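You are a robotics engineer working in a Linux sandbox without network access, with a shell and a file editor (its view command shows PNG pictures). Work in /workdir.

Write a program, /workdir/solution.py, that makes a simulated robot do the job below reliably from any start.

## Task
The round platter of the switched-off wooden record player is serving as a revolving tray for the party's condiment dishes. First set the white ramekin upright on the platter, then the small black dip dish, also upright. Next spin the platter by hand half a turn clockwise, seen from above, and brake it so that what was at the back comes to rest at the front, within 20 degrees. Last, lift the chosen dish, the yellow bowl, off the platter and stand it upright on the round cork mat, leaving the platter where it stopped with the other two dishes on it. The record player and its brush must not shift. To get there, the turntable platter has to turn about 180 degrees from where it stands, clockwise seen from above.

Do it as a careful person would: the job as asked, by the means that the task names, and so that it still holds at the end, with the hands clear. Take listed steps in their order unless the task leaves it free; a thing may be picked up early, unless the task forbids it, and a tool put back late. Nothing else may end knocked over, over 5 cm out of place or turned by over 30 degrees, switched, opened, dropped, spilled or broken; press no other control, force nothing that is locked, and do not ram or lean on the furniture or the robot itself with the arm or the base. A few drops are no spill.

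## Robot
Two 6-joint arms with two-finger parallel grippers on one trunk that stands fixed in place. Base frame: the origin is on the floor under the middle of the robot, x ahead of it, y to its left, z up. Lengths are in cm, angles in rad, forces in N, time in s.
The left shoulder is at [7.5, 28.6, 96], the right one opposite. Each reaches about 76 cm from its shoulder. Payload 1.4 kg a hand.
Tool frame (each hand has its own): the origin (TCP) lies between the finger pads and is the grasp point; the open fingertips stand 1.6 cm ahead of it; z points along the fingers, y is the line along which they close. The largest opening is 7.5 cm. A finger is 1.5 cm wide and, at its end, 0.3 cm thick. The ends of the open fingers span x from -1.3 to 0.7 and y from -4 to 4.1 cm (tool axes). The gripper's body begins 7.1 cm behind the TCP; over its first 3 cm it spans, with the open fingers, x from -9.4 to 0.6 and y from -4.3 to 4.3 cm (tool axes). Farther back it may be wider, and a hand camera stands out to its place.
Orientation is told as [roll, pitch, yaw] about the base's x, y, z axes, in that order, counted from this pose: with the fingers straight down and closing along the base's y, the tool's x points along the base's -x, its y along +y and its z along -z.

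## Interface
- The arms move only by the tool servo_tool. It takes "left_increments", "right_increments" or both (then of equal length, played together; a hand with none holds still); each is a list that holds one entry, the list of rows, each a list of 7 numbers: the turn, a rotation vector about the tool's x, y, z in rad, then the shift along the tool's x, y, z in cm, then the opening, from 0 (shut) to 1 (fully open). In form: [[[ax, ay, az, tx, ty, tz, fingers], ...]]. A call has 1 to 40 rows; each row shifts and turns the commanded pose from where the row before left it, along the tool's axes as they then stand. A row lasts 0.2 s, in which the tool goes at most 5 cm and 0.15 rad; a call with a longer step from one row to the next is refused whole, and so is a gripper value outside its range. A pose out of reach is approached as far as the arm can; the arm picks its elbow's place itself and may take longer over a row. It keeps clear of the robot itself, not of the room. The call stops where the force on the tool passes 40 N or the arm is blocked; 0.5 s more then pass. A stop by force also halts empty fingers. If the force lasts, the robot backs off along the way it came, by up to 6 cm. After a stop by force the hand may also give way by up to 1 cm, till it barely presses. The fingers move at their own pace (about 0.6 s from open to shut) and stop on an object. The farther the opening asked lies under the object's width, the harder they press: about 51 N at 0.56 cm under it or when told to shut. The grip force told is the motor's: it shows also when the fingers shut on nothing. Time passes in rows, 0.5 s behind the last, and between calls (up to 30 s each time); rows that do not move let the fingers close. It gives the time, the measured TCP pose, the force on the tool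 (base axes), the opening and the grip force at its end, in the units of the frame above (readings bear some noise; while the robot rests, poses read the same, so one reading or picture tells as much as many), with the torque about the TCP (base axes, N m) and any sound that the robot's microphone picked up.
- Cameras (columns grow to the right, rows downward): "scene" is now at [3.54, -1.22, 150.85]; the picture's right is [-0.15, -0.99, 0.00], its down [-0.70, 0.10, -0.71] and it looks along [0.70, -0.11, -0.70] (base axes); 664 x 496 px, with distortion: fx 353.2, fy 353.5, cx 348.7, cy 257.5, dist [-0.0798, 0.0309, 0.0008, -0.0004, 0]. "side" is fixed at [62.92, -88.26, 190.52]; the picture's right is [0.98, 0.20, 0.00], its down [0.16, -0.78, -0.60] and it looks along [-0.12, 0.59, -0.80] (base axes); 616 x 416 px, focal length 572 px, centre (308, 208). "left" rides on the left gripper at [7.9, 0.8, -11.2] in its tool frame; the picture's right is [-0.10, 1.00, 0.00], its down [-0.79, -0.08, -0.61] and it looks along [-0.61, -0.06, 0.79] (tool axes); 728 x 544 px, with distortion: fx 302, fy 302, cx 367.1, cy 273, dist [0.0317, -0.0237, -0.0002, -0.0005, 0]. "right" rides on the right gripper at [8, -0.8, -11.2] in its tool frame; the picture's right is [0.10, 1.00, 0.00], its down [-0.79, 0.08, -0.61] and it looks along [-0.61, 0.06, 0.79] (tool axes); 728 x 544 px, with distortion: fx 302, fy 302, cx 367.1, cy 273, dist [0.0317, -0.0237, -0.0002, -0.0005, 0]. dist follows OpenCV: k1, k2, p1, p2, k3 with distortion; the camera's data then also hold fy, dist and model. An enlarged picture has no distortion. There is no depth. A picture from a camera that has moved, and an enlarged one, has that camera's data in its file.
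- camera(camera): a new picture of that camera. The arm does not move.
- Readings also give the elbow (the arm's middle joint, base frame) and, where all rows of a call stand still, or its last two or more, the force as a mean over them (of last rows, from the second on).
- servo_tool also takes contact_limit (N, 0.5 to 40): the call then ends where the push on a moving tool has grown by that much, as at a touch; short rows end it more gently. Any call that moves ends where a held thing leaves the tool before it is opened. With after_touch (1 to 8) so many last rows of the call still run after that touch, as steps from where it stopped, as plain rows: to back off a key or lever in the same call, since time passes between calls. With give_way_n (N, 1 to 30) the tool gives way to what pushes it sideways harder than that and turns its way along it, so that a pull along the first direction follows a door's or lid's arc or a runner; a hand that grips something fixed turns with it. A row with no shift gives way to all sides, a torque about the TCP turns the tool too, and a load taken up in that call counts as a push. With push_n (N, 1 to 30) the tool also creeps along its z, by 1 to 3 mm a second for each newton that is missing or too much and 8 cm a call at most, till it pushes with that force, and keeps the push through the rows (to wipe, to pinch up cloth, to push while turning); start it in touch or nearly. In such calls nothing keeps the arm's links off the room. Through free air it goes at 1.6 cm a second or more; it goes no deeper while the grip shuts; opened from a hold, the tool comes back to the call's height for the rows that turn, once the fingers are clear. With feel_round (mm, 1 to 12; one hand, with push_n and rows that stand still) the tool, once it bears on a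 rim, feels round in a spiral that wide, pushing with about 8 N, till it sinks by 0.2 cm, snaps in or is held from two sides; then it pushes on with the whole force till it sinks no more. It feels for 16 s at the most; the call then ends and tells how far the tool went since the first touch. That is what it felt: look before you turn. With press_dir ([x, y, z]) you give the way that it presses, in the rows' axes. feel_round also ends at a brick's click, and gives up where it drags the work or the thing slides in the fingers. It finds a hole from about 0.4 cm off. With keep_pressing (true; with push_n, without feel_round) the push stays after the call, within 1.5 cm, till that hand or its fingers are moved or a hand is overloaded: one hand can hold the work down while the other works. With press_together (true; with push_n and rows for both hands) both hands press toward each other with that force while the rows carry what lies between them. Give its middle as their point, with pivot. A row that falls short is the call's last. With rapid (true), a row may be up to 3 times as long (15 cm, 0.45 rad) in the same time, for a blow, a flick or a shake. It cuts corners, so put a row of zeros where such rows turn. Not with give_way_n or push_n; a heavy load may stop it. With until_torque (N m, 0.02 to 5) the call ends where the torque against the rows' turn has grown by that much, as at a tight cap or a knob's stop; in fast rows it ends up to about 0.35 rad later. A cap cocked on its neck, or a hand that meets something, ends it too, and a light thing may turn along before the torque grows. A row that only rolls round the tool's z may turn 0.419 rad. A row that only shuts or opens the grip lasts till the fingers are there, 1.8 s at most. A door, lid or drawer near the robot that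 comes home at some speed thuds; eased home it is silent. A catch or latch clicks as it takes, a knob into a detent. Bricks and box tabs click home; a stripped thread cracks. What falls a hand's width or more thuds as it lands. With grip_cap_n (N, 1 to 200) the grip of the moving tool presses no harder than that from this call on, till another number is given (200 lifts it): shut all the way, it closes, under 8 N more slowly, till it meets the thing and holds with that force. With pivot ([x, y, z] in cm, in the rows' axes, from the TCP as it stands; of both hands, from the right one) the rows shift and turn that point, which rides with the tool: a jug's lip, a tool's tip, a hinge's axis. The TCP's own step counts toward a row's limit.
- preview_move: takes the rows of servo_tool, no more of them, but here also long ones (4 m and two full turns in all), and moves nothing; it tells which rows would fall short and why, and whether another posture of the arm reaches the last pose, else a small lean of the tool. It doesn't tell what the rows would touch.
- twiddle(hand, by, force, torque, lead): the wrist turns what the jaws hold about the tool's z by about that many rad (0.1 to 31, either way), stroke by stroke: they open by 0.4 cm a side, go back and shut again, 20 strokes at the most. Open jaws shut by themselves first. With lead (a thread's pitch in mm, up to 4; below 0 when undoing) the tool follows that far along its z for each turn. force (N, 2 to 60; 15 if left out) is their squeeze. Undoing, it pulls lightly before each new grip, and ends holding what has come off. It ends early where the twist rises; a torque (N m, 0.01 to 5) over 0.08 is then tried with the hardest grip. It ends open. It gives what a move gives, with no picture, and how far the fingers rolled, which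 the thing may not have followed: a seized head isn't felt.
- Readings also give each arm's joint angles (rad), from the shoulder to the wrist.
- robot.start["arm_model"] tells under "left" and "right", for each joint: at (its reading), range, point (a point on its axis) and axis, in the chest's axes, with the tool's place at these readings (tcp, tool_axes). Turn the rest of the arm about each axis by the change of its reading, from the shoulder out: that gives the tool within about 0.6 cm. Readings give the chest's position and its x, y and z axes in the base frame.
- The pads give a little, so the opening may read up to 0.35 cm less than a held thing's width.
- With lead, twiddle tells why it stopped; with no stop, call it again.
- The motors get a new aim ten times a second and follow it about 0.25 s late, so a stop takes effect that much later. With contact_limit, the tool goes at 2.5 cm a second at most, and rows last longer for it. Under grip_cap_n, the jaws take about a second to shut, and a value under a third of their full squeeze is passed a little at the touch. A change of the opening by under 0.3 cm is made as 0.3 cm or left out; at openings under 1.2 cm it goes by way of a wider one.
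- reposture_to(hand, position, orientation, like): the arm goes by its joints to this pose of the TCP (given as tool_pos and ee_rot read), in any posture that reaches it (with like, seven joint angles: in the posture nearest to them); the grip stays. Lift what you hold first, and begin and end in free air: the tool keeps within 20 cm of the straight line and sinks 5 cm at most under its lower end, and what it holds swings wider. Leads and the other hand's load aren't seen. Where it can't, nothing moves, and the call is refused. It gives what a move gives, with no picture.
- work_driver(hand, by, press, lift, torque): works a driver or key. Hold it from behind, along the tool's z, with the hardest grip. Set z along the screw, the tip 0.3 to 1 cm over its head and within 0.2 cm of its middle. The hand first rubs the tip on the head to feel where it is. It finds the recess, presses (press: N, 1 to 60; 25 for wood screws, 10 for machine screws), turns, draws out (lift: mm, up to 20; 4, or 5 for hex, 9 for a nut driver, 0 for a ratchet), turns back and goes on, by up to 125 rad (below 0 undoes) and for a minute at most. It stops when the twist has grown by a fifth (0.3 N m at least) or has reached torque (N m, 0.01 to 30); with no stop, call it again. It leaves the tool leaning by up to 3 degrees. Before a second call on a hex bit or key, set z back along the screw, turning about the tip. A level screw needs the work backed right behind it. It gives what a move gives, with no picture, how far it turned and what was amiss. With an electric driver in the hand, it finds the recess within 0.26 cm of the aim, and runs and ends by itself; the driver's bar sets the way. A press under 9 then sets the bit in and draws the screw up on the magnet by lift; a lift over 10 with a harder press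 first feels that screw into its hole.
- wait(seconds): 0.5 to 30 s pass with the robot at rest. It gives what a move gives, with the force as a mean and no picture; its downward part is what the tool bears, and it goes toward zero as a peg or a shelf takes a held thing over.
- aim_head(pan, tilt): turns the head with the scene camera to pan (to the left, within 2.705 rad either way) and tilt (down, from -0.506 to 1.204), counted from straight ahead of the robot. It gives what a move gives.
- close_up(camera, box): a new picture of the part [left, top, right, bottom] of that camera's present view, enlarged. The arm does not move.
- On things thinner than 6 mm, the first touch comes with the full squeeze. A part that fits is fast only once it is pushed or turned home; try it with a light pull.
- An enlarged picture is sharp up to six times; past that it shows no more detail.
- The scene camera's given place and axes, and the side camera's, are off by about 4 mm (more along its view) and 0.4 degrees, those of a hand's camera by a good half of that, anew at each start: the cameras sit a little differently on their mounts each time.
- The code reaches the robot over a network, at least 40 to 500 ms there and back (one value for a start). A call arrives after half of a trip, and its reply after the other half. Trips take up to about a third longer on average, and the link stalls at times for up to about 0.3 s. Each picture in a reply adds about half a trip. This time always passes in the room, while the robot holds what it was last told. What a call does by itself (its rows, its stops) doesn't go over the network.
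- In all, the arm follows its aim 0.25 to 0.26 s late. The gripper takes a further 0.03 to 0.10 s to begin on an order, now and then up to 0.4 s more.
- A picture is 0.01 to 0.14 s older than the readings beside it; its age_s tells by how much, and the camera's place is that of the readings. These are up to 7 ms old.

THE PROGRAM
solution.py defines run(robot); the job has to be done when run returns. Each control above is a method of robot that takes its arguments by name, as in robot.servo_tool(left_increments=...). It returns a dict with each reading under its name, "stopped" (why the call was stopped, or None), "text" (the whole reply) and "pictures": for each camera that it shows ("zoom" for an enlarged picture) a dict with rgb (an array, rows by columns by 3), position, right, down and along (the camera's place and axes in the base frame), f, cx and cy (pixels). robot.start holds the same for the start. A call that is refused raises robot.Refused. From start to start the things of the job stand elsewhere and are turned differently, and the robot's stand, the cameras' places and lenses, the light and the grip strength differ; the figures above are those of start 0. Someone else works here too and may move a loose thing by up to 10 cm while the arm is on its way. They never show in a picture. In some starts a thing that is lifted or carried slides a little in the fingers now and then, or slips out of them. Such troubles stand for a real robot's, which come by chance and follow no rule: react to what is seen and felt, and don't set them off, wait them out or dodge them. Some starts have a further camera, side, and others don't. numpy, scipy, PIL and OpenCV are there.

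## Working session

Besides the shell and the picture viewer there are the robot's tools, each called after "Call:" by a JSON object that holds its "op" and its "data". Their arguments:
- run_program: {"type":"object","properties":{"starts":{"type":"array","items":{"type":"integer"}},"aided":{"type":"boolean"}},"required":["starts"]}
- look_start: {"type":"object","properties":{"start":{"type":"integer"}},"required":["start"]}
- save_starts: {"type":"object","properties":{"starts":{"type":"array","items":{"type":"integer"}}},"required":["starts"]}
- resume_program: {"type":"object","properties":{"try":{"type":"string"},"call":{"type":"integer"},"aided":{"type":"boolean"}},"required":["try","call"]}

Start 0 reads:
time_s: 0.0
left_tool_pos: [26.5, 7.03, 98.93]
left_ee_rot: [0.002, -0.009, -0.003]
left_wrist_force: [0.6, -0.1, -0.2]
left_ft_torque: [0.03, 0.03, -0.03]
left_opening: 7.52
left_finger_force: 0.0
left_joint angles: [0.749, 0.251, 0.0, 1.503, 1.382, 1.578, 0.745]
left_elbow: [12.3, 24.19, 121.58]
right_tool_pos: [33.1, -21.4, 98.91]
right_ee_rot: [0.007, -0.002, 0.0]
right_wrist_force: [0.4, 0.6, 0.3]
right_ft_torque: [0.01, 0.01, 0.02]
right_opening: 7.52
right_finger_force: 0.0
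right_joint angles: [0.262, 0.204, 0.0, 1.562, 1.37, 1.564, 0.264]
right_elbow: [13.1, -28.09, 121.89]
chest position: [-0.0, 0.01, 96.0]
chest axes: [[1.0, 0.0, 0.0], [0.0, 1.0, 0.0], [0.0, 0.0, 1.0]]
head pan, tilt: [-0.148, 0.782]
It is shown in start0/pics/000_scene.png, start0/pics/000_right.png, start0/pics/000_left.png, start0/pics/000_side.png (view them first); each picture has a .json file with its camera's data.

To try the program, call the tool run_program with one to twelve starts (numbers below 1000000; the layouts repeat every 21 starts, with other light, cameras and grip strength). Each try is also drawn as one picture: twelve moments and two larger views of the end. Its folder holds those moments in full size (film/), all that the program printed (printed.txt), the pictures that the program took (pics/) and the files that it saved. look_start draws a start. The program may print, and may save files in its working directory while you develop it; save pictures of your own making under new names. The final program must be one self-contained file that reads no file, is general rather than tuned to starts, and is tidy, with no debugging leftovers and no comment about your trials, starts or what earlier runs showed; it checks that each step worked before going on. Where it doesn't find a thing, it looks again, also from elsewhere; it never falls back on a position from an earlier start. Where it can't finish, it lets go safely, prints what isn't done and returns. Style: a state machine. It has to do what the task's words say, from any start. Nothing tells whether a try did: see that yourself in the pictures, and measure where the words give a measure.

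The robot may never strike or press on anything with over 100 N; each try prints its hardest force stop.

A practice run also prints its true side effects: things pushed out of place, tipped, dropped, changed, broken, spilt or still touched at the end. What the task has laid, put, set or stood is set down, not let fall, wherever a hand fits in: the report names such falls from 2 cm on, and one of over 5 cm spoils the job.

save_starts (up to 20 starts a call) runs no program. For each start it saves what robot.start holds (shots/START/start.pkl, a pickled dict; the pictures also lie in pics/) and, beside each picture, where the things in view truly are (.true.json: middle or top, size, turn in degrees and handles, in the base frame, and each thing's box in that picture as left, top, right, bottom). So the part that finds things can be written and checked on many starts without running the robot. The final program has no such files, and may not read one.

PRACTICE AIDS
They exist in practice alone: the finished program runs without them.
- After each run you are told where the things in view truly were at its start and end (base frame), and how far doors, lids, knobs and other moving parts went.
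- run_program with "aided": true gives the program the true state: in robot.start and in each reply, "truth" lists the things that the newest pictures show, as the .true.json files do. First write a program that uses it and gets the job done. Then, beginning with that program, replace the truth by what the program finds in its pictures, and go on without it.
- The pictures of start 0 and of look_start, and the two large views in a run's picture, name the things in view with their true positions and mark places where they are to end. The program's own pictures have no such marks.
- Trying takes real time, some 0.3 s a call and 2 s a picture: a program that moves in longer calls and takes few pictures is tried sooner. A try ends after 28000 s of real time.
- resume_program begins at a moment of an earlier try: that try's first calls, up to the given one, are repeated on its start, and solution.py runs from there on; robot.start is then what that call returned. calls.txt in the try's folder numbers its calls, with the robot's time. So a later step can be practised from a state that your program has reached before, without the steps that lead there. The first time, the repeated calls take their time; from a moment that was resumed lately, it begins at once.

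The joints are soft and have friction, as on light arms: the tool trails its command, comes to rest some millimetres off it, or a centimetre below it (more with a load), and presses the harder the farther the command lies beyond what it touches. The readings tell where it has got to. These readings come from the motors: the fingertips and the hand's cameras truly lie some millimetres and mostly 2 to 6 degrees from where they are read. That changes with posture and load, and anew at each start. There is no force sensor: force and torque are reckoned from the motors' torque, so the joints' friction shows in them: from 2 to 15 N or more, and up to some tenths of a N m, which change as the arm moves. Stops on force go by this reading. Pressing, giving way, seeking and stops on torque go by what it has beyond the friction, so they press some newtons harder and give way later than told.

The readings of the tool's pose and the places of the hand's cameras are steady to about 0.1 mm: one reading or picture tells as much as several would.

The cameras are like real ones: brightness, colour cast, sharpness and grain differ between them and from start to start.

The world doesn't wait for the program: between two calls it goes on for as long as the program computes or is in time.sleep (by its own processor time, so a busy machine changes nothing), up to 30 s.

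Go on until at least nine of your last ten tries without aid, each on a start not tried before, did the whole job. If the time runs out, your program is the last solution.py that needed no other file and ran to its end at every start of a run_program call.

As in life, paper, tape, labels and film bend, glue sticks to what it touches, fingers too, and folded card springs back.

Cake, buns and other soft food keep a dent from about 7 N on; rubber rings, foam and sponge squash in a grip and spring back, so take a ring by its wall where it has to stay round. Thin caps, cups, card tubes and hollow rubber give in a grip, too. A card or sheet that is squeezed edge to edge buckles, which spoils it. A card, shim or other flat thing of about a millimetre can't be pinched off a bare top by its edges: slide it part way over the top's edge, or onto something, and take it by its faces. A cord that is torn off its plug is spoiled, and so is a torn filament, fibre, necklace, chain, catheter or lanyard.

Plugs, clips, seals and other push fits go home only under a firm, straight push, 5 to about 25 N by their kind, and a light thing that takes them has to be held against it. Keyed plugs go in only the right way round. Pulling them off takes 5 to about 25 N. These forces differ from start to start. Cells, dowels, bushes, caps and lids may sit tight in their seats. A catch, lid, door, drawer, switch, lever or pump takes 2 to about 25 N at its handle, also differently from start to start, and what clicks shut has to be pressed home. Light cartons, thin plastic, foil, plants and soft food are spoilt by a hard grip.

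```bash
cd /workdir; ls -laR . | head -50; cat start0/pics/*.json; nproc; python3 -c "import cv2, scipy, numpy; print(cv2.__version__, scipy.__version__, numpy.__version__)"
```

```text
.:
total 16
drwxr-xr-x  4 agent agent 4096 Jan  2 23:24 .
drwxr-xr-x 22 root  root  4096 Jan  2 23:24 ..
drwxr-xr-x  2 agent agent 4096 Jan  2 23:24 pics
drwxr-xr-x  3 agent agent 4096 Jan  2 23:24 start0

./pics:
total 8
drwxr-xr-x 2 agent agent 4096 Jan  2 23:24 .
drwxr-xr-x 4 agent agent 4096 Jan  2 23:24 ..

./start0:
total 12
drwxr-xr-x 3 agent agent 4096 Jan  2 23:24 .
drwxr-xr-x 4 agent agent 4096 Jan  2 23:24 ..
drwxr-xr-x 2 agent agent 4096 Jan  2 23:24 pics

./start0/pics:
total 1800
drwxr-xr-x 2 agent agent   4096 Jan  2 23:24 .
drwxr-xr-x 3 agent agent   4096 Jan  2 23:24 ..
-rw-r--r-- 1 agent agent    276 Jan  1  1970 000_left.json
-rw-r--r-- 1 agent agent 515698 Jan  1  1970 000_left.png
-rw-r--r-- 1 agent agent    277 Jan  1  1970 000_right.json
-rw-r--r-- 1 agent agent 504271 Jan  1  1970 000_right.png
-rw-r--r-- 1 agent agent    273 Jan  1  1970 000_scene.json
-rw-r--r-- 1 agent agent 429890 Jan  1  1970 000_scene.png
-rw-r--r-- 1 agent agent    193 Jan  1  1970 000_side.json
-rw-r--r-- 1 agent agent 363023 Jan  1  1970 000_side.png
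{"position": [18.51, 7.82, 109.94], "right": [0.1002, 0.9949, 0.0033], "down": [0.7816, -0.0807, 0.6185], "along": [0.6156, -0.0593, -0.7858], "f": 302.0, "cx": 367.1, "cy": 273.0, "fy": 302.0, "dist": [0.0317, -0.0237, -0.0002, -0.0005, 0], "model": "radial", "age_s": 0.034}{"position": [25.09, -22.22, 110.27], "right": [-0.0976, 0.9951, 0.0081], "down": [0.7854, 0.0719, 0.6147], "along": [0.6112, 0.0664, -0.7887], "f": 302.0, "cx": 367.1, "cy": 273.0, "fy": 302.0, "dist": [0.0317, -0.0237, -0.0002, -0.0005, 0], "model": "radial", "age_s": 0.027}{"position": [3.54, -1.22, 150.85], "right": [-0.1484, -0.9889, 0.0], "down": [-0.6964, 0.1045, -0.71], "along": [0.7021, -0.1054, -0.7042], "f": 353.2, "cx": 348.7, "cy": 257.5, "fy": 353.5, "dist": [-0.0798, 0.0309, 0.0008, -0.0004, 0], "model": "radial", "age_s": 0.047}{"position": [62.92, -88.26, 190.52], "right": [0.9799, 0.1996, 0.0], "down": [0.1595, -0.783, -0.6013], "along": [-0.12, 0.5892, -0.7991], "f": 571.5, "cx": 308.0, "cy": 208.0, "age_s": 0.034}2
4.12.0 1.16.1 2.3.5
```

View /workdir/start0/pics/000_scene.png

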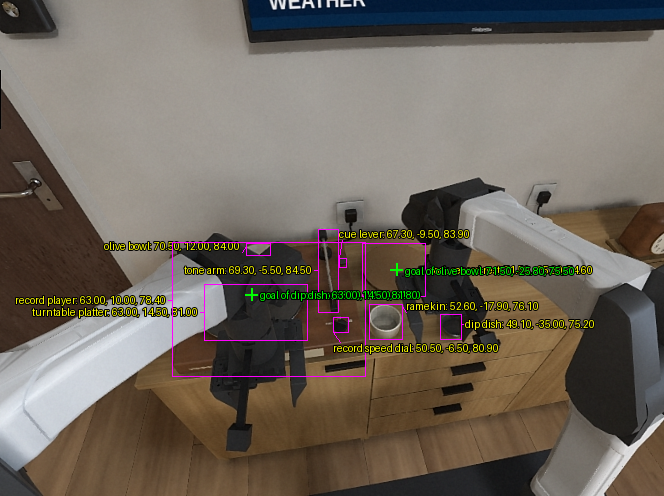

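View /workdir/start0/pics/000_right.png

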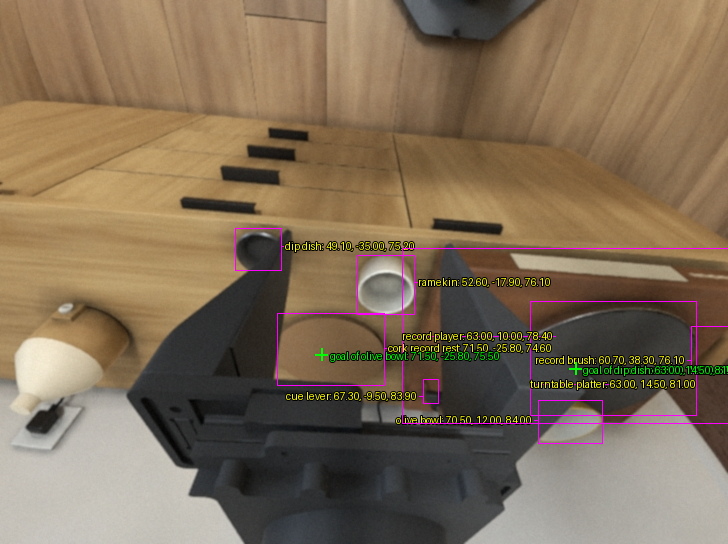

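View /workdir/start0/pics/000_left.png

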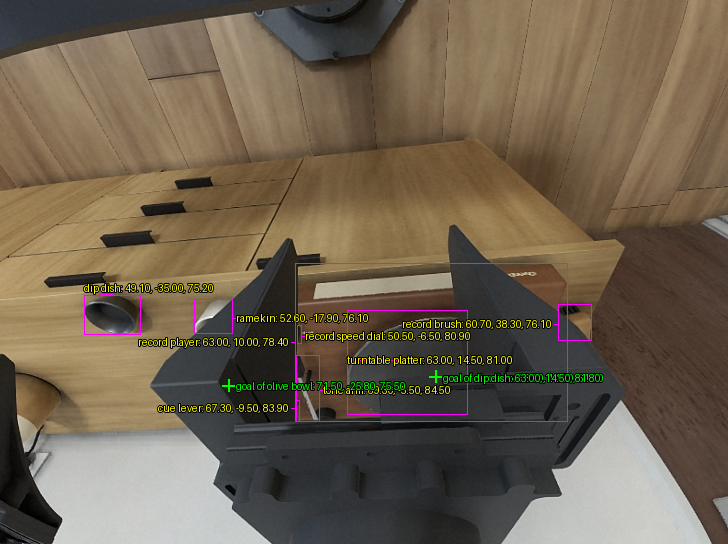

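View /workdir/start0/pics/000_side.png

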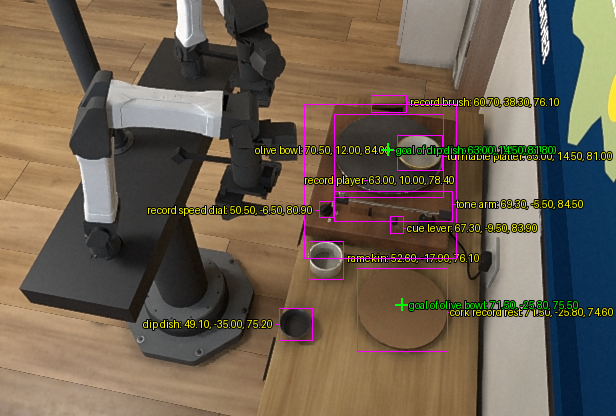

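Call:
{"op": "save_starts", "data": {"starts": [0,1,2,3,4,5,6,7,8,9,10]}}

```text
shots/0: start.pkl, pics/000_scene.true.json, pics/000_right.true.json, pics/000_left.true.json, pics/000_side.true.json
shots/1: start.pkl, pics/000_scene.true.json, pics/000_right.true.json, pics/000_left.true.json, pics/000_side.true.json
shots/2: start.pkl, pics/000_scene.true.json, pics/000_right.true.json, pics/000_left.true.json, pics/000_side.true.json
shots/3: start.pkl, pics/000_scene.true.json, pics/000_right.true.json, pics/000_left.true.json, pics/000_side.true.json
shots/4: start.pkl, pics/000_scene.true.json, pics/000_right.true.json, pics/000_left.true.json, pics/000_side.true.json
shots/5: start.pkl, pics/000_scene.true.json, pics/000_right.true.json, pics/000_left.true.json, pics/000_side.true.json
shots/6: start.pkl, pics/000_scene.true.json, pics/000_right.true.json, pics/000_left.true.json, pics/000_side.true.json
shots/7: start.pkl, pics/000_scene.true.json, pics/000_right.true.json, pics/000_left.true.json, pics/000_side.true.json
shots/8: start.pkl, pics/000_scene.true.json, pics/000_right.true.json, pics/000_left.true.json, pics/000_side.true.json
shots/9: start.pkl, pics/000_scene.true.json, pics/000_right.true.json, pics/000_left.true.json, pics/000_side.true.json
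shots/10: start.pkl, pics/000_scene.true.json, pics/000_right.true.json, pics/000_left.true.json, pics/000_side.true.json
```

```bash
cd /workdir; ls shots/0 shots/0/pics; cat shots/0/pics/000_side.true.json; echo; python3 -c "
import pickle
d=pickle.load(open('shots/0/start.pkl','rb'))
for k,v in d.items():
    if k=='pictures':
        for c,p in v.items():
            print(c,{a:(b if a!='rgb' else b.shape) for a,b in p.items()})
    else: print(k,':',v)
"
```

```text
shots/0:
pics
start.pkl

shots/0/pics:
000_left.json
000_left.png
000_left.true.json
000_right.json
000_right.png
000_right.true.json
000_scene.json
000_scene.png
000_scene.true.json
000_side.json
000_side.png
000_side.true.json
{"time_s": 0.0, "things": [{"name": "ramekin", "centre": [52.6, -17.9, 76.1], "size": [8.0, 8.0, 4.2], "yaw": 166.0, "tilt": 0, "foot_top_z": [74.0, 78.2], "box": [309, 241, 343, 279]}, {"name": "turntable mat", "top": [63.0, 14.5, 81.8], "size": [28.0, 28.0], "yaw": 90.0}, {"name": "dip dish", "centre": [49.1, -35.0, 75.2], "size": [7.2, 7.2, 2.5], "yaw": 144.0, "tilt": 0, "foot_top_z": [74.0, 76.5], "box": [279, 308, 312, 340]}, {"name": "turntable platter", "centre": [63.0, 14.5, 81.0], "moves": "turns", "axis": [0.0, 0.0, -1.0], "pivot": [63.0, 14.5, 81.0], "now": -0.0, "shut_open": [0.0, 360.0], "box": [334, 114, 443, 197]}, {"name": "olive bowl", "centre": [70.5, 12.0, 84.0], "size": [11.0, 10.5, 4.4], "yaw": 90.0, "tilt": 0, "foot_top_z": [81.8, 86.2], "box": [397, 135, 442, 170]}, {"name": "cork record rest", "centre": [71.5, -25.8, 74.6], "size": [20.0, 20.0, 1.2], "yaw": -78.0, "tilt": 0, "foot_top_z": [74.0, 75.2], "box": [357, 268, 447, 351]}, {"name": "record brush", "centre": [60.7, 38.3, 76.1], "size": [10.0, 3.5, 4.2], "yaw": 15.0, "tilt": 0, "foot_top_z": [74.0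, 78.2], "box": [371, 95, 406, 112]}, {"name": "record player", "centre": [63.0, 10.0, 78.4], "size": [43.0, 34.0, 8.8], "yaw": -90.0, "tilt": 0, "foot_top_z": [74.0, 82.8], "box": [304, 104, 456, 258]}, {"name": "record speed dial", "centre": [50.5, -6.5, 80.9], "handles": [[50.5, -6.5, 81.6]], "moves": "turns", "axis": [0.0, 0.0, -1.0], "pivot": [50.5, -6.5, 80.0], "now": 0.0, "shut_open": [0.0, 120.0], "box": [319, 201, 333, 217]}, {"name": "cue lever", "centre": [67.3, -9.5, 83.9], "handles": [[66.9, -9.5, 84.6]], "moves": "turns", "axis": [0.0, 1.0, 0.0], "pivot": [69.0, -9.5, 80.8], "now": 59.9, "shut_open": [0.0, 60.0], "box": [390, 216, 403, 233]}, {"name": "tone arm", "centre": [69.3, -5.5, 84.5], "handles": [[54.0, -5.5, 86.1]], "moves": "turns", "axis": [0.0, 0.0, -1.0], "pivot": [74.5, -5.5, 74.8], "now": 0.0, "shut_open": [0.0, 28.0], "box": [334, 191, 452, 221]}]}
stopped : None
text : time_s: 0.0
left_tool_pos: [26.5, 7.03, 98.93]
left_ee_rot: [0.002, -0.009, -0.003]
left_wrist_force: [0.6, -0.1, -0.2]
left_ft_torque: [0.03, 0.03, -0.03]
left_opening: 7.52
left_finger_force: 0.0
left_joint angles: [0.749, 0.251, 0.0, 1.503, 1.382, 1.578, 0.745]
left_elbow: [12.3, 24.19, 121.58]
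right_tool_pos: [33.1, -21.4, 98.91]
right_ee_rot: [0.007, -0.002, 0.0]
right_wrist_force: [0.4, 0.6, 0.3]
right_ft_torque: [0.01, 0.01, 0.02]
right_opening: 7.52
right_finger_force: 0.0
right_joint angles: [0.262, 0.204, 0.0, 1.562, 1.37, 1.564, 0.264]
right_elbow: [13.1, -28.09, 121.89]
chest position: [-0.0, 0.01, 96.0]
chest axes: [[1.0, 0.0, 0.0], [0.0, 1.0, 0.0], [0.0, 0.0, 1.0]]
head pan, tilt: [-0.148, 0.782]
time_s : 0.0
left_tool_pos : [26.5, 7.03, 98.93]
left_ee_rot : [0.002, -0.009, -0.003]
left_wrist_force : [0.6, -0.1, -0.2]
left_ft_torque : [0.03, 0.03, -0.03]
left_opening : 7.52
left_finger_force : 0.0
left_joint angles : [0.749, 0.251, 0.0, 1.503, 1.382, 1.578, 0.745]
left_elbow : [12.3, 24.19, 121.58]
right_tool_pos : [33.1, -21.4, 98.91]
right_ee_rot : [0.007, -0.002, 0.0]
right_wrist_force : [0.4, 0.6, 0.3]
right_ft_torque : [0.01, 0.01, 0.02]
right_opening : 7.52
right_finger_force : 0.0
right_joint angles : [0.262, 0.204, 0.0, 1.562, 1.37, 1.564, 0.264]
right_elbow : [13.1, -28.09, 121.89]
chest position : [-0.0, 0.01, 96.0]
chest axes : [[1.0, 0.0, 0.0], [0.0, 1.0, 0.0], [0.0, 0.0, 1.0]]
head pan, tilt : [-0.148, 0.782]
scene {'position': array([  3.54,  -1.22, 150.85]), 'right': array([-0.1484, -0.9889,  0.    ]), 'down': array([-0.6964,  0.1045, -0.71  ]), 'along': array([ 0.7021, -0.1054, -0.7042]), 'f': 353.2, 'cx': 348.7, 'cy': 257.5, 'fy': 353.5, 'dist': array([-0.0798,  0.0309,  0.0008, -0.0004,  0.    ]), 'model': 'radial', 'age_s': 0.047, 'rgb': (496, 664, 3)}
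right {'position': array([ 25.09, -22.22, 110.27]), 'right': array([-0.0976,  0.9951,  0.0081]), 'down': array([0.7854, 0.0719, 0.6147]), 'along': array([ 0.6112,  0.0664, -0.7887]), 'f': 302.0, 'cx': 367.1, 'cy': 273.0, 'fy': 302.0, 'dist': array([ 0.0317, -0.0237, -0.0002, -0.0005,  0.    ]), 'model': 'radial', 'age_s': 0.027, 'rgb': (544, 728, 3)}
left {'position': array([ 18.51,   7.82, 109.94]), 'right': array([0.1002, 0.9949, 0.0033]), 'down': array([ 0.7816, -0.0807,  0.6185]), 'along': array([ 0.6156, -0.0593, -0.7858]), 'f': 302.0, 'cx': 367.1, 'cy': 273.0, 'fy': 302.0, 'dist': array([ 0.0317, -0.0237, -0.0002, -0.0005,  0.    ]), 'model': 'radial', 'age_s': 0.034, 'rgb': (544, 728, 3)}
side {'position': array([ 62.92, -88.26, 190.52]), 'right': array([0.9799, 0.1996, 0.    ]), 'down': array([ 0.1595, -0.783 , -0.6013]), 'along': array([-0.12  ,  0.5892, -0.7991]), 'f': 571.5, 'cx': 308.0, 'cy': 208.0, 'age_s': 0.034, 'rgb': (416, 616, 3)}
arm_model : {'left': {'at': [0.74875, 0.25203, 0.0, 1.50273, 1.3823, 1.5776, 0.7456], 'range': [[-2.58309, 3.01942], [-1.53589, 2.05949], [0.0, 0.0], [0.03491, 3.05433], [-1.53589, 1.53589], [0.03491, 3.10669], [-2.05949, 2.05949]], 'point': [[6.0, 30.0, -4.09], [7.46, 28.64, 0.0], [7.46, 28.64, 0.0], [12.29, 24.16, 25.57], [30.74, 7.01, 26.98], [33.65, 4.3, 19.6], [30.79, 7.0, 16.05]], 'axis': [[0.0, 0.0, -1.0], [0.6807, 0.7326, 0.0], [0.0, 0.0, 0.0], [0.6807, 0.7326, 0.0], [0.6807, 0.7326, 0.0], [0.7326, -0.6807, 0.0044], [-0.0079, -0.002, 1.0]], 'slides': [False, False, False, False, False, False, False], 'tcp': [26.49, 7.04, 2.92], 'tool_axes': [[-1.0, 0.0031, -0.0079], [0.0031, 1.0, 0.002], [0.0079, 0.002, -1.0]]}, 'right': {'at': [0.26267, 0.20438, 0.0, 1.56259, 1.37061, 1.56364, 0.26302], 'range': [[-2.58309, 3.01942],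 [-1.53589, 2.05949], [0.0, 0.0], [0.03491, 3.05433], [-1.53589, 1.53589], [0.03491, 3.10669], [-2.05949, 2.05949]], 'point': [[6.0, -30.0, -4.09], [7.93, -29.48, 0.0], [7.93, -29.48, 0.0], [13.11, -28.09, 25.85], [37.44, -21.54, 26.96], [41.29, -20.51, 19.57], [37.48, -21.51, 16.03]], 'axis': [[0.0, 0.0, 1.0], [-0.2597, 0.9657, 0.0], [0.0, 0.0, 0.0], [-0.2597, 0.9657, 0.0], [-0.2597, 0.9657, 0.0], [-0.9657, -0.2597, -0.0039], [0.002, 0.0079, -1.0]], 'slides': [False, False, False, False, False, False, False], 'tcp': [33.1, -21.41, 2.92], 'tool_axes': [[-1.0, 0.0004, -0.002], [0.0004, 1.0, 0.0079], [0.002, 0.0079, -1.0]]}}
```

```bash
cd /workdir; cat > tab.py <<'E'
import json,glob,pickle,sys
for s in sorted(int(x.split('/')[1]) for x in glob.glob('shots/*')):
    T={}
    for f in glob.glob(f'shots/{s}/pics/*.true.json'):
        for t in json.load(open(f))['things']: T[t['name']]=t
    d=pickle.load(open(f'shots/{s}/start.pkl','rb'))
    print('==',s,d['chest position'],d['chest axes'][0],d['left_tool_pos'],d['right_tool_pos'],d['head pan, tilt'],d['pictures']['scene']['position'],d['pictures']['scene']['f'],d['pictures']['scene']['rgb'].shape,d['pictures']['left']['rgb'].shape,d['pictures']['left']['f'], list(d['pictures']))
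    for n,t in sorted(T.items()):
        print('   ',n,t.get('centre',t.get('top')),t.get('size'),t.get('yaw'),t.get('foot_top_z'),t.get('now'))
E
python3 tab.py
python3 -c "
from PIL import Image
for cam in ['scene','side']:
    W=Image.new('RGB',(664*3,496*4))
    for s in range(11):
        W.paste(Image.open(f'shots/{s}/pics/000_{cam}.png'),(664*(s%3),496*(s//3)))
    W.save(f'/tmp/{cam}.png')
"
```

```text
== 0 [-0.0, 0.01, 96.0] [1.0, 0.0, 0.0] [26.5, 7.03, 98.93] [33.1, -21.4, 98.91] [-0.148, 0.782] [  3.54  -1.22 150.85] 353.2 (496, 664, 3) (544, 728, 3) 302.0 ['scene', 'right', 'left', 'side']
    cork record rest [71.5, -25.8, 74.6] [20.0, 20.0, 1.2] -78.0 [74.0, 75.2] None
    cue lever [67.3, -9.5, 83.9] None None None 59.9
    dip dish [49.1, -35.0, 75.2] [7.2, 7.2, 2.5] 144.0 [74.0, 76.5] None
    olive bowl [70.5, 12.0, 84.0] [11.0, 10.5, 4.4] 90.0 [81.8, 86.2] None
    ramekin [52.6, -17.9, 76.1] [8.0, 8.0, 4.2] 166.0 [74.0, 78.2] None
    record brush [60.7, 38.3, 76.1] [10.0, 3.5, 4.2] 15.0 [74.0, 78.2] None
    record player [63.0, 10.0, 78.4] [43.0, 34.0, 8.8] -90.0 [74.0, 82.8] None
    record speed dial [50.5, -6.5, 80.9] None None None 0.0
    tone arm [69.3, -5.5, 84.5] None None None 0.0
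    turntable mat [63.0, 14.5, 81.8] [28.0, 28.0] 90.0 None None
    turntable platter [63.0, 14.5, 81.0] None None None -0.0
== 1 [0.01, 0.02, 96.0] [1.0, 0.0004, 0.0] [30.27, 13.94, 98.98] [27.48, -44.35, 98.56] [0.286, 1.075] [  1.67   1.85 148.66] 276.6 (496, 664, 3) (544, 728, 3) 302.0 ['scene', 'right', 'left', 'side']
    cork record rest [69.8, -16.3, 74.6] [20.0, 20.0, 1.2] -106.0 [74.0, 75.2] None
    cue lever [67.3, 0.5, 83.9] None None None 59.9
    diffuser key [62.3, -57.0, 76.4] None None None -0.0
    dip dish [50.3, -22.1, 75.2] [7.2, 7.2, 2.5] 146.0 [74.0, 76.5] None
    olive bowl [70.5, 22.0, 84.0] [11.0, 10.5, 4.4] 90.0 [81.8, 86.2] None
    ramekin [52.0, -7.0, 76.1] [8.0, 8.0, 4.2] 90.0 [74.0, 78.2] None
    record brush [58.5, 49.0, 76.1] [10.0, 3.5, 4.2] -175.0 [74.0, 78.2] None
    record player [63.0, 20.0, 78.4] [43.0, 34.0, 8.8] -90.0 [74.0, 82.8] None
    record speed dial [50.5, 3.5, 80.9] None None None 0.0
    tone arm [69.3, 4.5, 84.5] None None None 0.0
    turntable mat [63.0, 24.5, 81.8] [28.0, 28.0] 90.0 None None
    turntable platter [63.0, 24.5, 81.0] None None None -0.0
== 2 [-0.01, 0.01, 96.03] [1.0, 0.0004, 0.0] [29.07, 16.37, 101.76] [26.42, -46.22, 98.84] [0.3, 1.042] [  1.91   2.02 148.79] 335.1 (496, 664, 3) (544, 728, 3) 302.0 ['scene', 'right', 'left', 'side']
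    cork record rest [71.6, -24.3, 74.6] [20.0, 20.0, 1.2] -113.0 [74.0, 75.2] None
    dip dish [52.2, -22.1, 75.2] [7.2, 7.2, 2.5] 7.0 [74.0, 76.5] None
    olive bowl [70.5, 17.0, 84.0] [11.0, 10.5, 4.4] 90.0 [81.8, 86.2] None
    ramekin [52.0, -12.0, 76.1] [8.0, 8.0, 4.2] 90.0 [74.0, 78.2] None
    record brush [61.9, 41.2, 76.1] [10.0, 3.5, 4.2] -160.0 [74.0, 78.2] None
    record player [63.0, 15.0, 78.4] [43.0, 34.0, 8.8] -90.0 [74.0, 82.8] None
    record speed dial [50.5, -1.5, 80.9] None None None 0.0
    turntable mat [63.0, 19.5, 81.8] [28.0, 28.0] 90.0 None None
    turntable platter [63.0, 19.5, 81.0] None None None -0.0
== 3 [0.0, -0.0, 96.01] [1.0, 0.0004, 0.0] [29.29, 15.88, 98.91] [30.01, -14.34, 98.89] [0.12, 0.967] [  2.58   0.87 149.41] 334.1 (496, 664, 3) (544, 728, 3) 302.0 ['scene', 'right', 'left', 'side']
    cork record rest [69.7, -23.8, 74.6] [20.0, 20.0, 1.2] -17.0 [74.0, 75.2] None
    cue lever [67.3, -4.5, 83.9] None None None 59.9
    dip dish [50.7, -21.5, 75.2] [7.2, 7.2, 2.5] 101.0 [74.0, 76.5] None
    olive bowl [70.5, 17.0, 84.0] [11.0, 10.5, 4.4] 90.0 [81.8, 86.2] None
    ramekin [52.0, -12.0, 76.1] [8.0, 8.0, 4.2] 90.0 [74.0, 78.2] None
    record brush [62.2, 44.8, 76.1] [10.0, 3.5, 4.2] -170.0 [74.0, 78.2] None
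    record player [63.0, 15.0, 78.4] [43.0, 34.0, 8.8] -90.0 [74.0, 82.8] None
    record speed dial [50.5, -1.5, 80.9] None None None 0.0
    tone arm [69.3, -0.5, 84.5] None None None 0.0
    turntable mat [63.0, 19.5, 81.8] [28.0, 28.0] 90.0 None None
    turntable platter [63.0, 19.5, 81.0] None None None -0.0
== 4 [-0.01, -0.0, 96.01] [1.0, 0.0004, 0.0] [26.13, 7.55, 98.99] [24.82, -47.51, 101.22] [0.084, 0.972] [  2.59   0.61 149.37] 321.7 (496, 664, 3) (544, 728, 3) 302.0 ['scene', 'right', 'left', 'side']
    cork record rest [76.7, -23.8, 74.6] [20.0, 20.0, 1.2] 94.0 [74.0, 75.2] None
    dip dish [58.7, -34.4, 75.2] [7.2, 7.2, 2.5] -146.0 [74.0, 76.5] None
    olive bowl [75.5, 12.0, 84.0] [11.0, 10.5, 4.4] 90.0 [81.8, 86.2] None
    ramekin [57.0, -17.0, 76.1] [8.0, 8.0, 4.2] 90.0 [74.0, 78.2] None
    record brush [56.7, 36.8, 76.1] [10.0, 3.5, 4.2] -171.0 [74.0, 78.2] None
    record player [68.0, 10.0, 78.4] [43.0, 34.0, 8.8] -90.0 [74.0, 82.8] None
    record speed dial [55.5, -6.5, 80.9] None None None 0.0
    turntable mat [68.0, 14.5, 81.8] [28.0, 28.0] 90.0 None None
    turntable platter [68.0, 14.5, 81.0] None None None -0.0
== 5 [0.0, -0.01, 95.98] [1.0, 0.0004, 0.0] [29.49, 15.53, 98.95] [27.54, -44.21, 98.6] [0.066, 0.946] [  2.75   0.49 149.56] 312.3 (496, 664, 3) (544, 728, 3) 302.0 ['scene', 'right', 'left', 'side']
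    cork record rest [72.0, -17.9, 74.6] [20.0, 20.0, 1.2] -123.0 [74.0, 75.2] None
    cue lever [67.3, 0.5, 83.9] None None None 59.9
    diffuser key [62.3, -57.0, 76.4] None None None -0.0
    dip dish [50.8, -17.9, 75.2] [7.2, 7.2, 2.5] 150.0 [74.0, 76.5] None
    olive bowl [70.5, 22.0, 84.0] [11.0, 10.5, 4.4] 90.0 [81.8, 86.2] None
    ramekin [52.0, -7.0, 76.1] [8.0, 8.0, 4.2] 90.0 [74.0, 78.2] None
    record brush [61.1, 48.8, 76.1] [10.0, 3.5, 4.2] -144.0 [74.0, 78.2] None
    record player [63.0, 20.0, 78.4] [43.0, 34.0, 8.8] -90.0 [74.0, 82.8] None
    record speed dial [50.5, 3.5, 80.9] None None None 0.0
    tone arm [69.3, 4.5, 84.5] None None None 0.0
    turntable mat [63.0, 24.5, 81.8] [28.0, 28.0] 90.0 None None
    turntable platter [63.0, 24.5, 81.0] None None None -0.0
== 6 [-0.01, 0.0, 96.0] [1.0, 0.0004, 0.0] [31.27, 11.88, 98.93] [24.85, -48.04, 98.7] [-0.106, 0.869] [  3.15  -0.83 150.14] 339.5 (496, 664, 3) (544, 728, 3) 302.0 ['scene', 'right', 'left', 'side']
    cork record rest [75.8, -27.2, 74.6] [20.0, 20.0, 1.2] -19.0 [74.0, 75.2] None
    dip dish [55.2, -34.5, 75.2] [7.2, 7.2, 2.5] 150.0 [74.0, 76.5] None
    olive bowl [75.5, 12.0, 84.0] [11.0, 10.5, 4.4] 90.0 [81.8, 86.2] None
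    ramekin [55.4, -17.6, 76.1] [8.0, 8.0, 4.2] 76.0 [74.0, 78.2] None
    record brush [56.7, 37.4, 76.1] [10.0, 3.5, 4.2] -176.0 [74.0, 78.2] None
    record player [68.0, 10.0, 78.4] [43.0, 34.0, 8.8] -90.0 [74.0, 82.8] None
    record speed dial [55.5, -6.5, 80.9] None None None 0.0
    turntable mat [68.0, 14.5, 81.8] [28.0, 28.0] 90.0 None None
    turntable platter [68.0, 14.5, 81.0] None None None -0.0
== 7 [0.01, -0.01, 96.01] [1.0, 0.0, 0.0] [30.07, 14.52, 98.89] [26.44, -45.66, 98.73] [0.328, 0.958] [  2.3    2.36 149.47] 310.2 (496, 664, 3) (544, 728, 3) 302.0 ['scene', 'right', 'left', 'side']
    cork record rest [70.0, -18.0, 74.6] [20.0, 20.0, 1.2] 90.0 [74.0, 75.2] None
    cue lever [67.3, -4.5, 83.9] None None None 59.9
    dip dish [50.6, -23.6, 75.2] [7.2, 7.2, 2.5] -99.0 [74.0, 76.5] None
    olive bowl [70.5, 17.0, 84.0] [11.0, 10.5, 4.4] 90.0 [81.8, 86.2] None
    ramekin [52.0, -12.0, 76.1] [8.0, 8.0, 4.2] 90.0 [74.0, 78.2] None
    record brush [50.4, 43.4, 76.1] [10.0, 3.5, 4.2] -29.0 [74.0, 78.2] None
    record player [63.0, 15.0, 78.4] [43.0, 34.0, 8.8] -90.0 [74.0, 82.8] None
    record speed dial [50.5, -1.5, 80.9] None None None 0.0
    tone arm [69.3, -0.5, 84.5] None None None 0.0
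    turntable mat [63.0, 19.5, 81.8] [28.0, 28.0] 90.0 None None
    turntable platter [63.0, 19.5, 81.0] None None None -0.0
== 8 [-0.0, 0.0, 96.01] [1.0, 0.0004, 0.0] [26.35, 7.54, 98.91] [24.11, -48.69, 98.74] [-0.094, 1.019] [  2.28  -0.65 149.05] 282.3 (496, 664, 3) (544, 728, 3) 302.0 ['scene', 'right', 'left', 'side']
    cork record rest [70.0, -23.0, 74.6] [20.0, 20.0, 1.2] 90.0 [74.0, 75.2] None
    dip dish [56.7, -40.5, 75.2] [7.2, 7.2, 2.5] -79.0 [74.0, 76.5] None
    olive bowl [70.5, 12.0, 84.0] [11.0, 10.5, 4.4] 90.0 [81.8, 86.2] None
    ramekin [49.6, -27.3, 76.1] [8.0, 8.0, 4.2] -148.0 [74.0, 78.2] None
    record brush [58.1, 38.7, 76.1] [10.0, 3.5, 4.2] -37.0 [74.0, 78.2] None
    record player [63.0, 10.0, 78.4] [43.0, 34.0, 8.8] -90.0 [74.0, 82.8] None
    record speed dial [50.5, -6.5, 80.9] None None None 0.0
    turntable mat [63.0, 14.5, 81.8] [28.0, 28.0] 90.0 None None
    turntable platter [63.0, 14.5, 81.0] None None None -0.0
== 9 [0.02, 0.01, 96.01] [1.0, 0.0004, 0.0] [30.69, 12.79, 98.8] [29.4, -15.59, 98.91] [-0.134, 1.031] [  2.18  -0.91 148.96] 318.4 (496, 664, 3) (544, 728, 3) 302.0 ['scene', 'right', 'left', 'side']
    cork record rest [71.6, -23.4, 74.6] [20.0, 20.0, 1.2] -32.0 [74.0, 75.2] None
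    cue lever [67.3, -4.5, 83.9] None None None 59.9
    dip dish [49.7, -26.1, 75.2] [7.2, 7.2, 2.5] 115.0 [74.0, 76.5] None
    olive bowl [70.5, 17.0, 84.0] [11.0, 10.5, 4.4] 90.0 [81.8, 86.2] None
    ramekin [50.7, -13.2, 76.1] [8.0, 8.0, 4.2] -175.0 [74.0, 78.2] None
    record brush [57.4, 43.8, 76.1] [10.0, 3.5, 4.2] 20.0 [74.0, 78.2] None
    record player [63.0, 15.0, 78.4] [43.0, 34.0, 8.8] -90.0 [74.0, 82.8] None
    record speed dial [50.5, -1.5, 80.9] None None None 0.0
    tone arm [69.3, -0.5, 84.5] None None None 0.0
    turntable mat [63.0, 19.5, 81.8] [28.0, 28.0] 90.0 None None
    turntable platter [63.0, 19.5, 81.0] None None None -0.0
== 10 [0.01, -0.01, 96.0] [1.0, 0.0004, 0.0] [30.43, 13.43, 98.91] [29.86, -14.65, 98.88] [0.045, 0.885] [  3.1    0.36 150.02] 376.6 (496, 664, 3) (544, 728, 3) 302.0 ['scene', 'right', 'left', 'side']
    cork record rest [70.6, -28.0, 74.6] [20.0, 20.0, 1.2] 100.0 [74.0, 75.2] None
    cue lever [67.3, -4.5, 83.9] None None None 59.9
    dip dish [52.2, -25.2, 75.2] [7.2, 7.2, 2.5] -46.0 [74.0, 76.5] None
    olive bowl [70.5, 17.0, 84.0] [11.0, 10.5, 4.4] 90.0 [81.8, 86.2] None
    ramekin [52.0, -12.0, 76.1] [8.0, 8.0, 4.2] 90.0 [74.0, 78.2] None
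    record brush [63.9, 43.3, 76.1] [10.0, 3.5, 4.2] 179.0 [74.0, 78.2] None
    record player [63.0, 15.0, 78.4] [43.0, 34.0, 8.8] -90.0 [74.0, 82.8] None
    record speed dial [50.5, -1.5, 80.9] None None None 0.0
    tone arm [69.3, -0.5, 84.5] None None None 0.0
    turntable mat [63.0, 19.5, 81.8] [28.0, 28.0] 90.0 None None
    turntable platter [63.0, 19.5, 81.0] None None None -0.0
```

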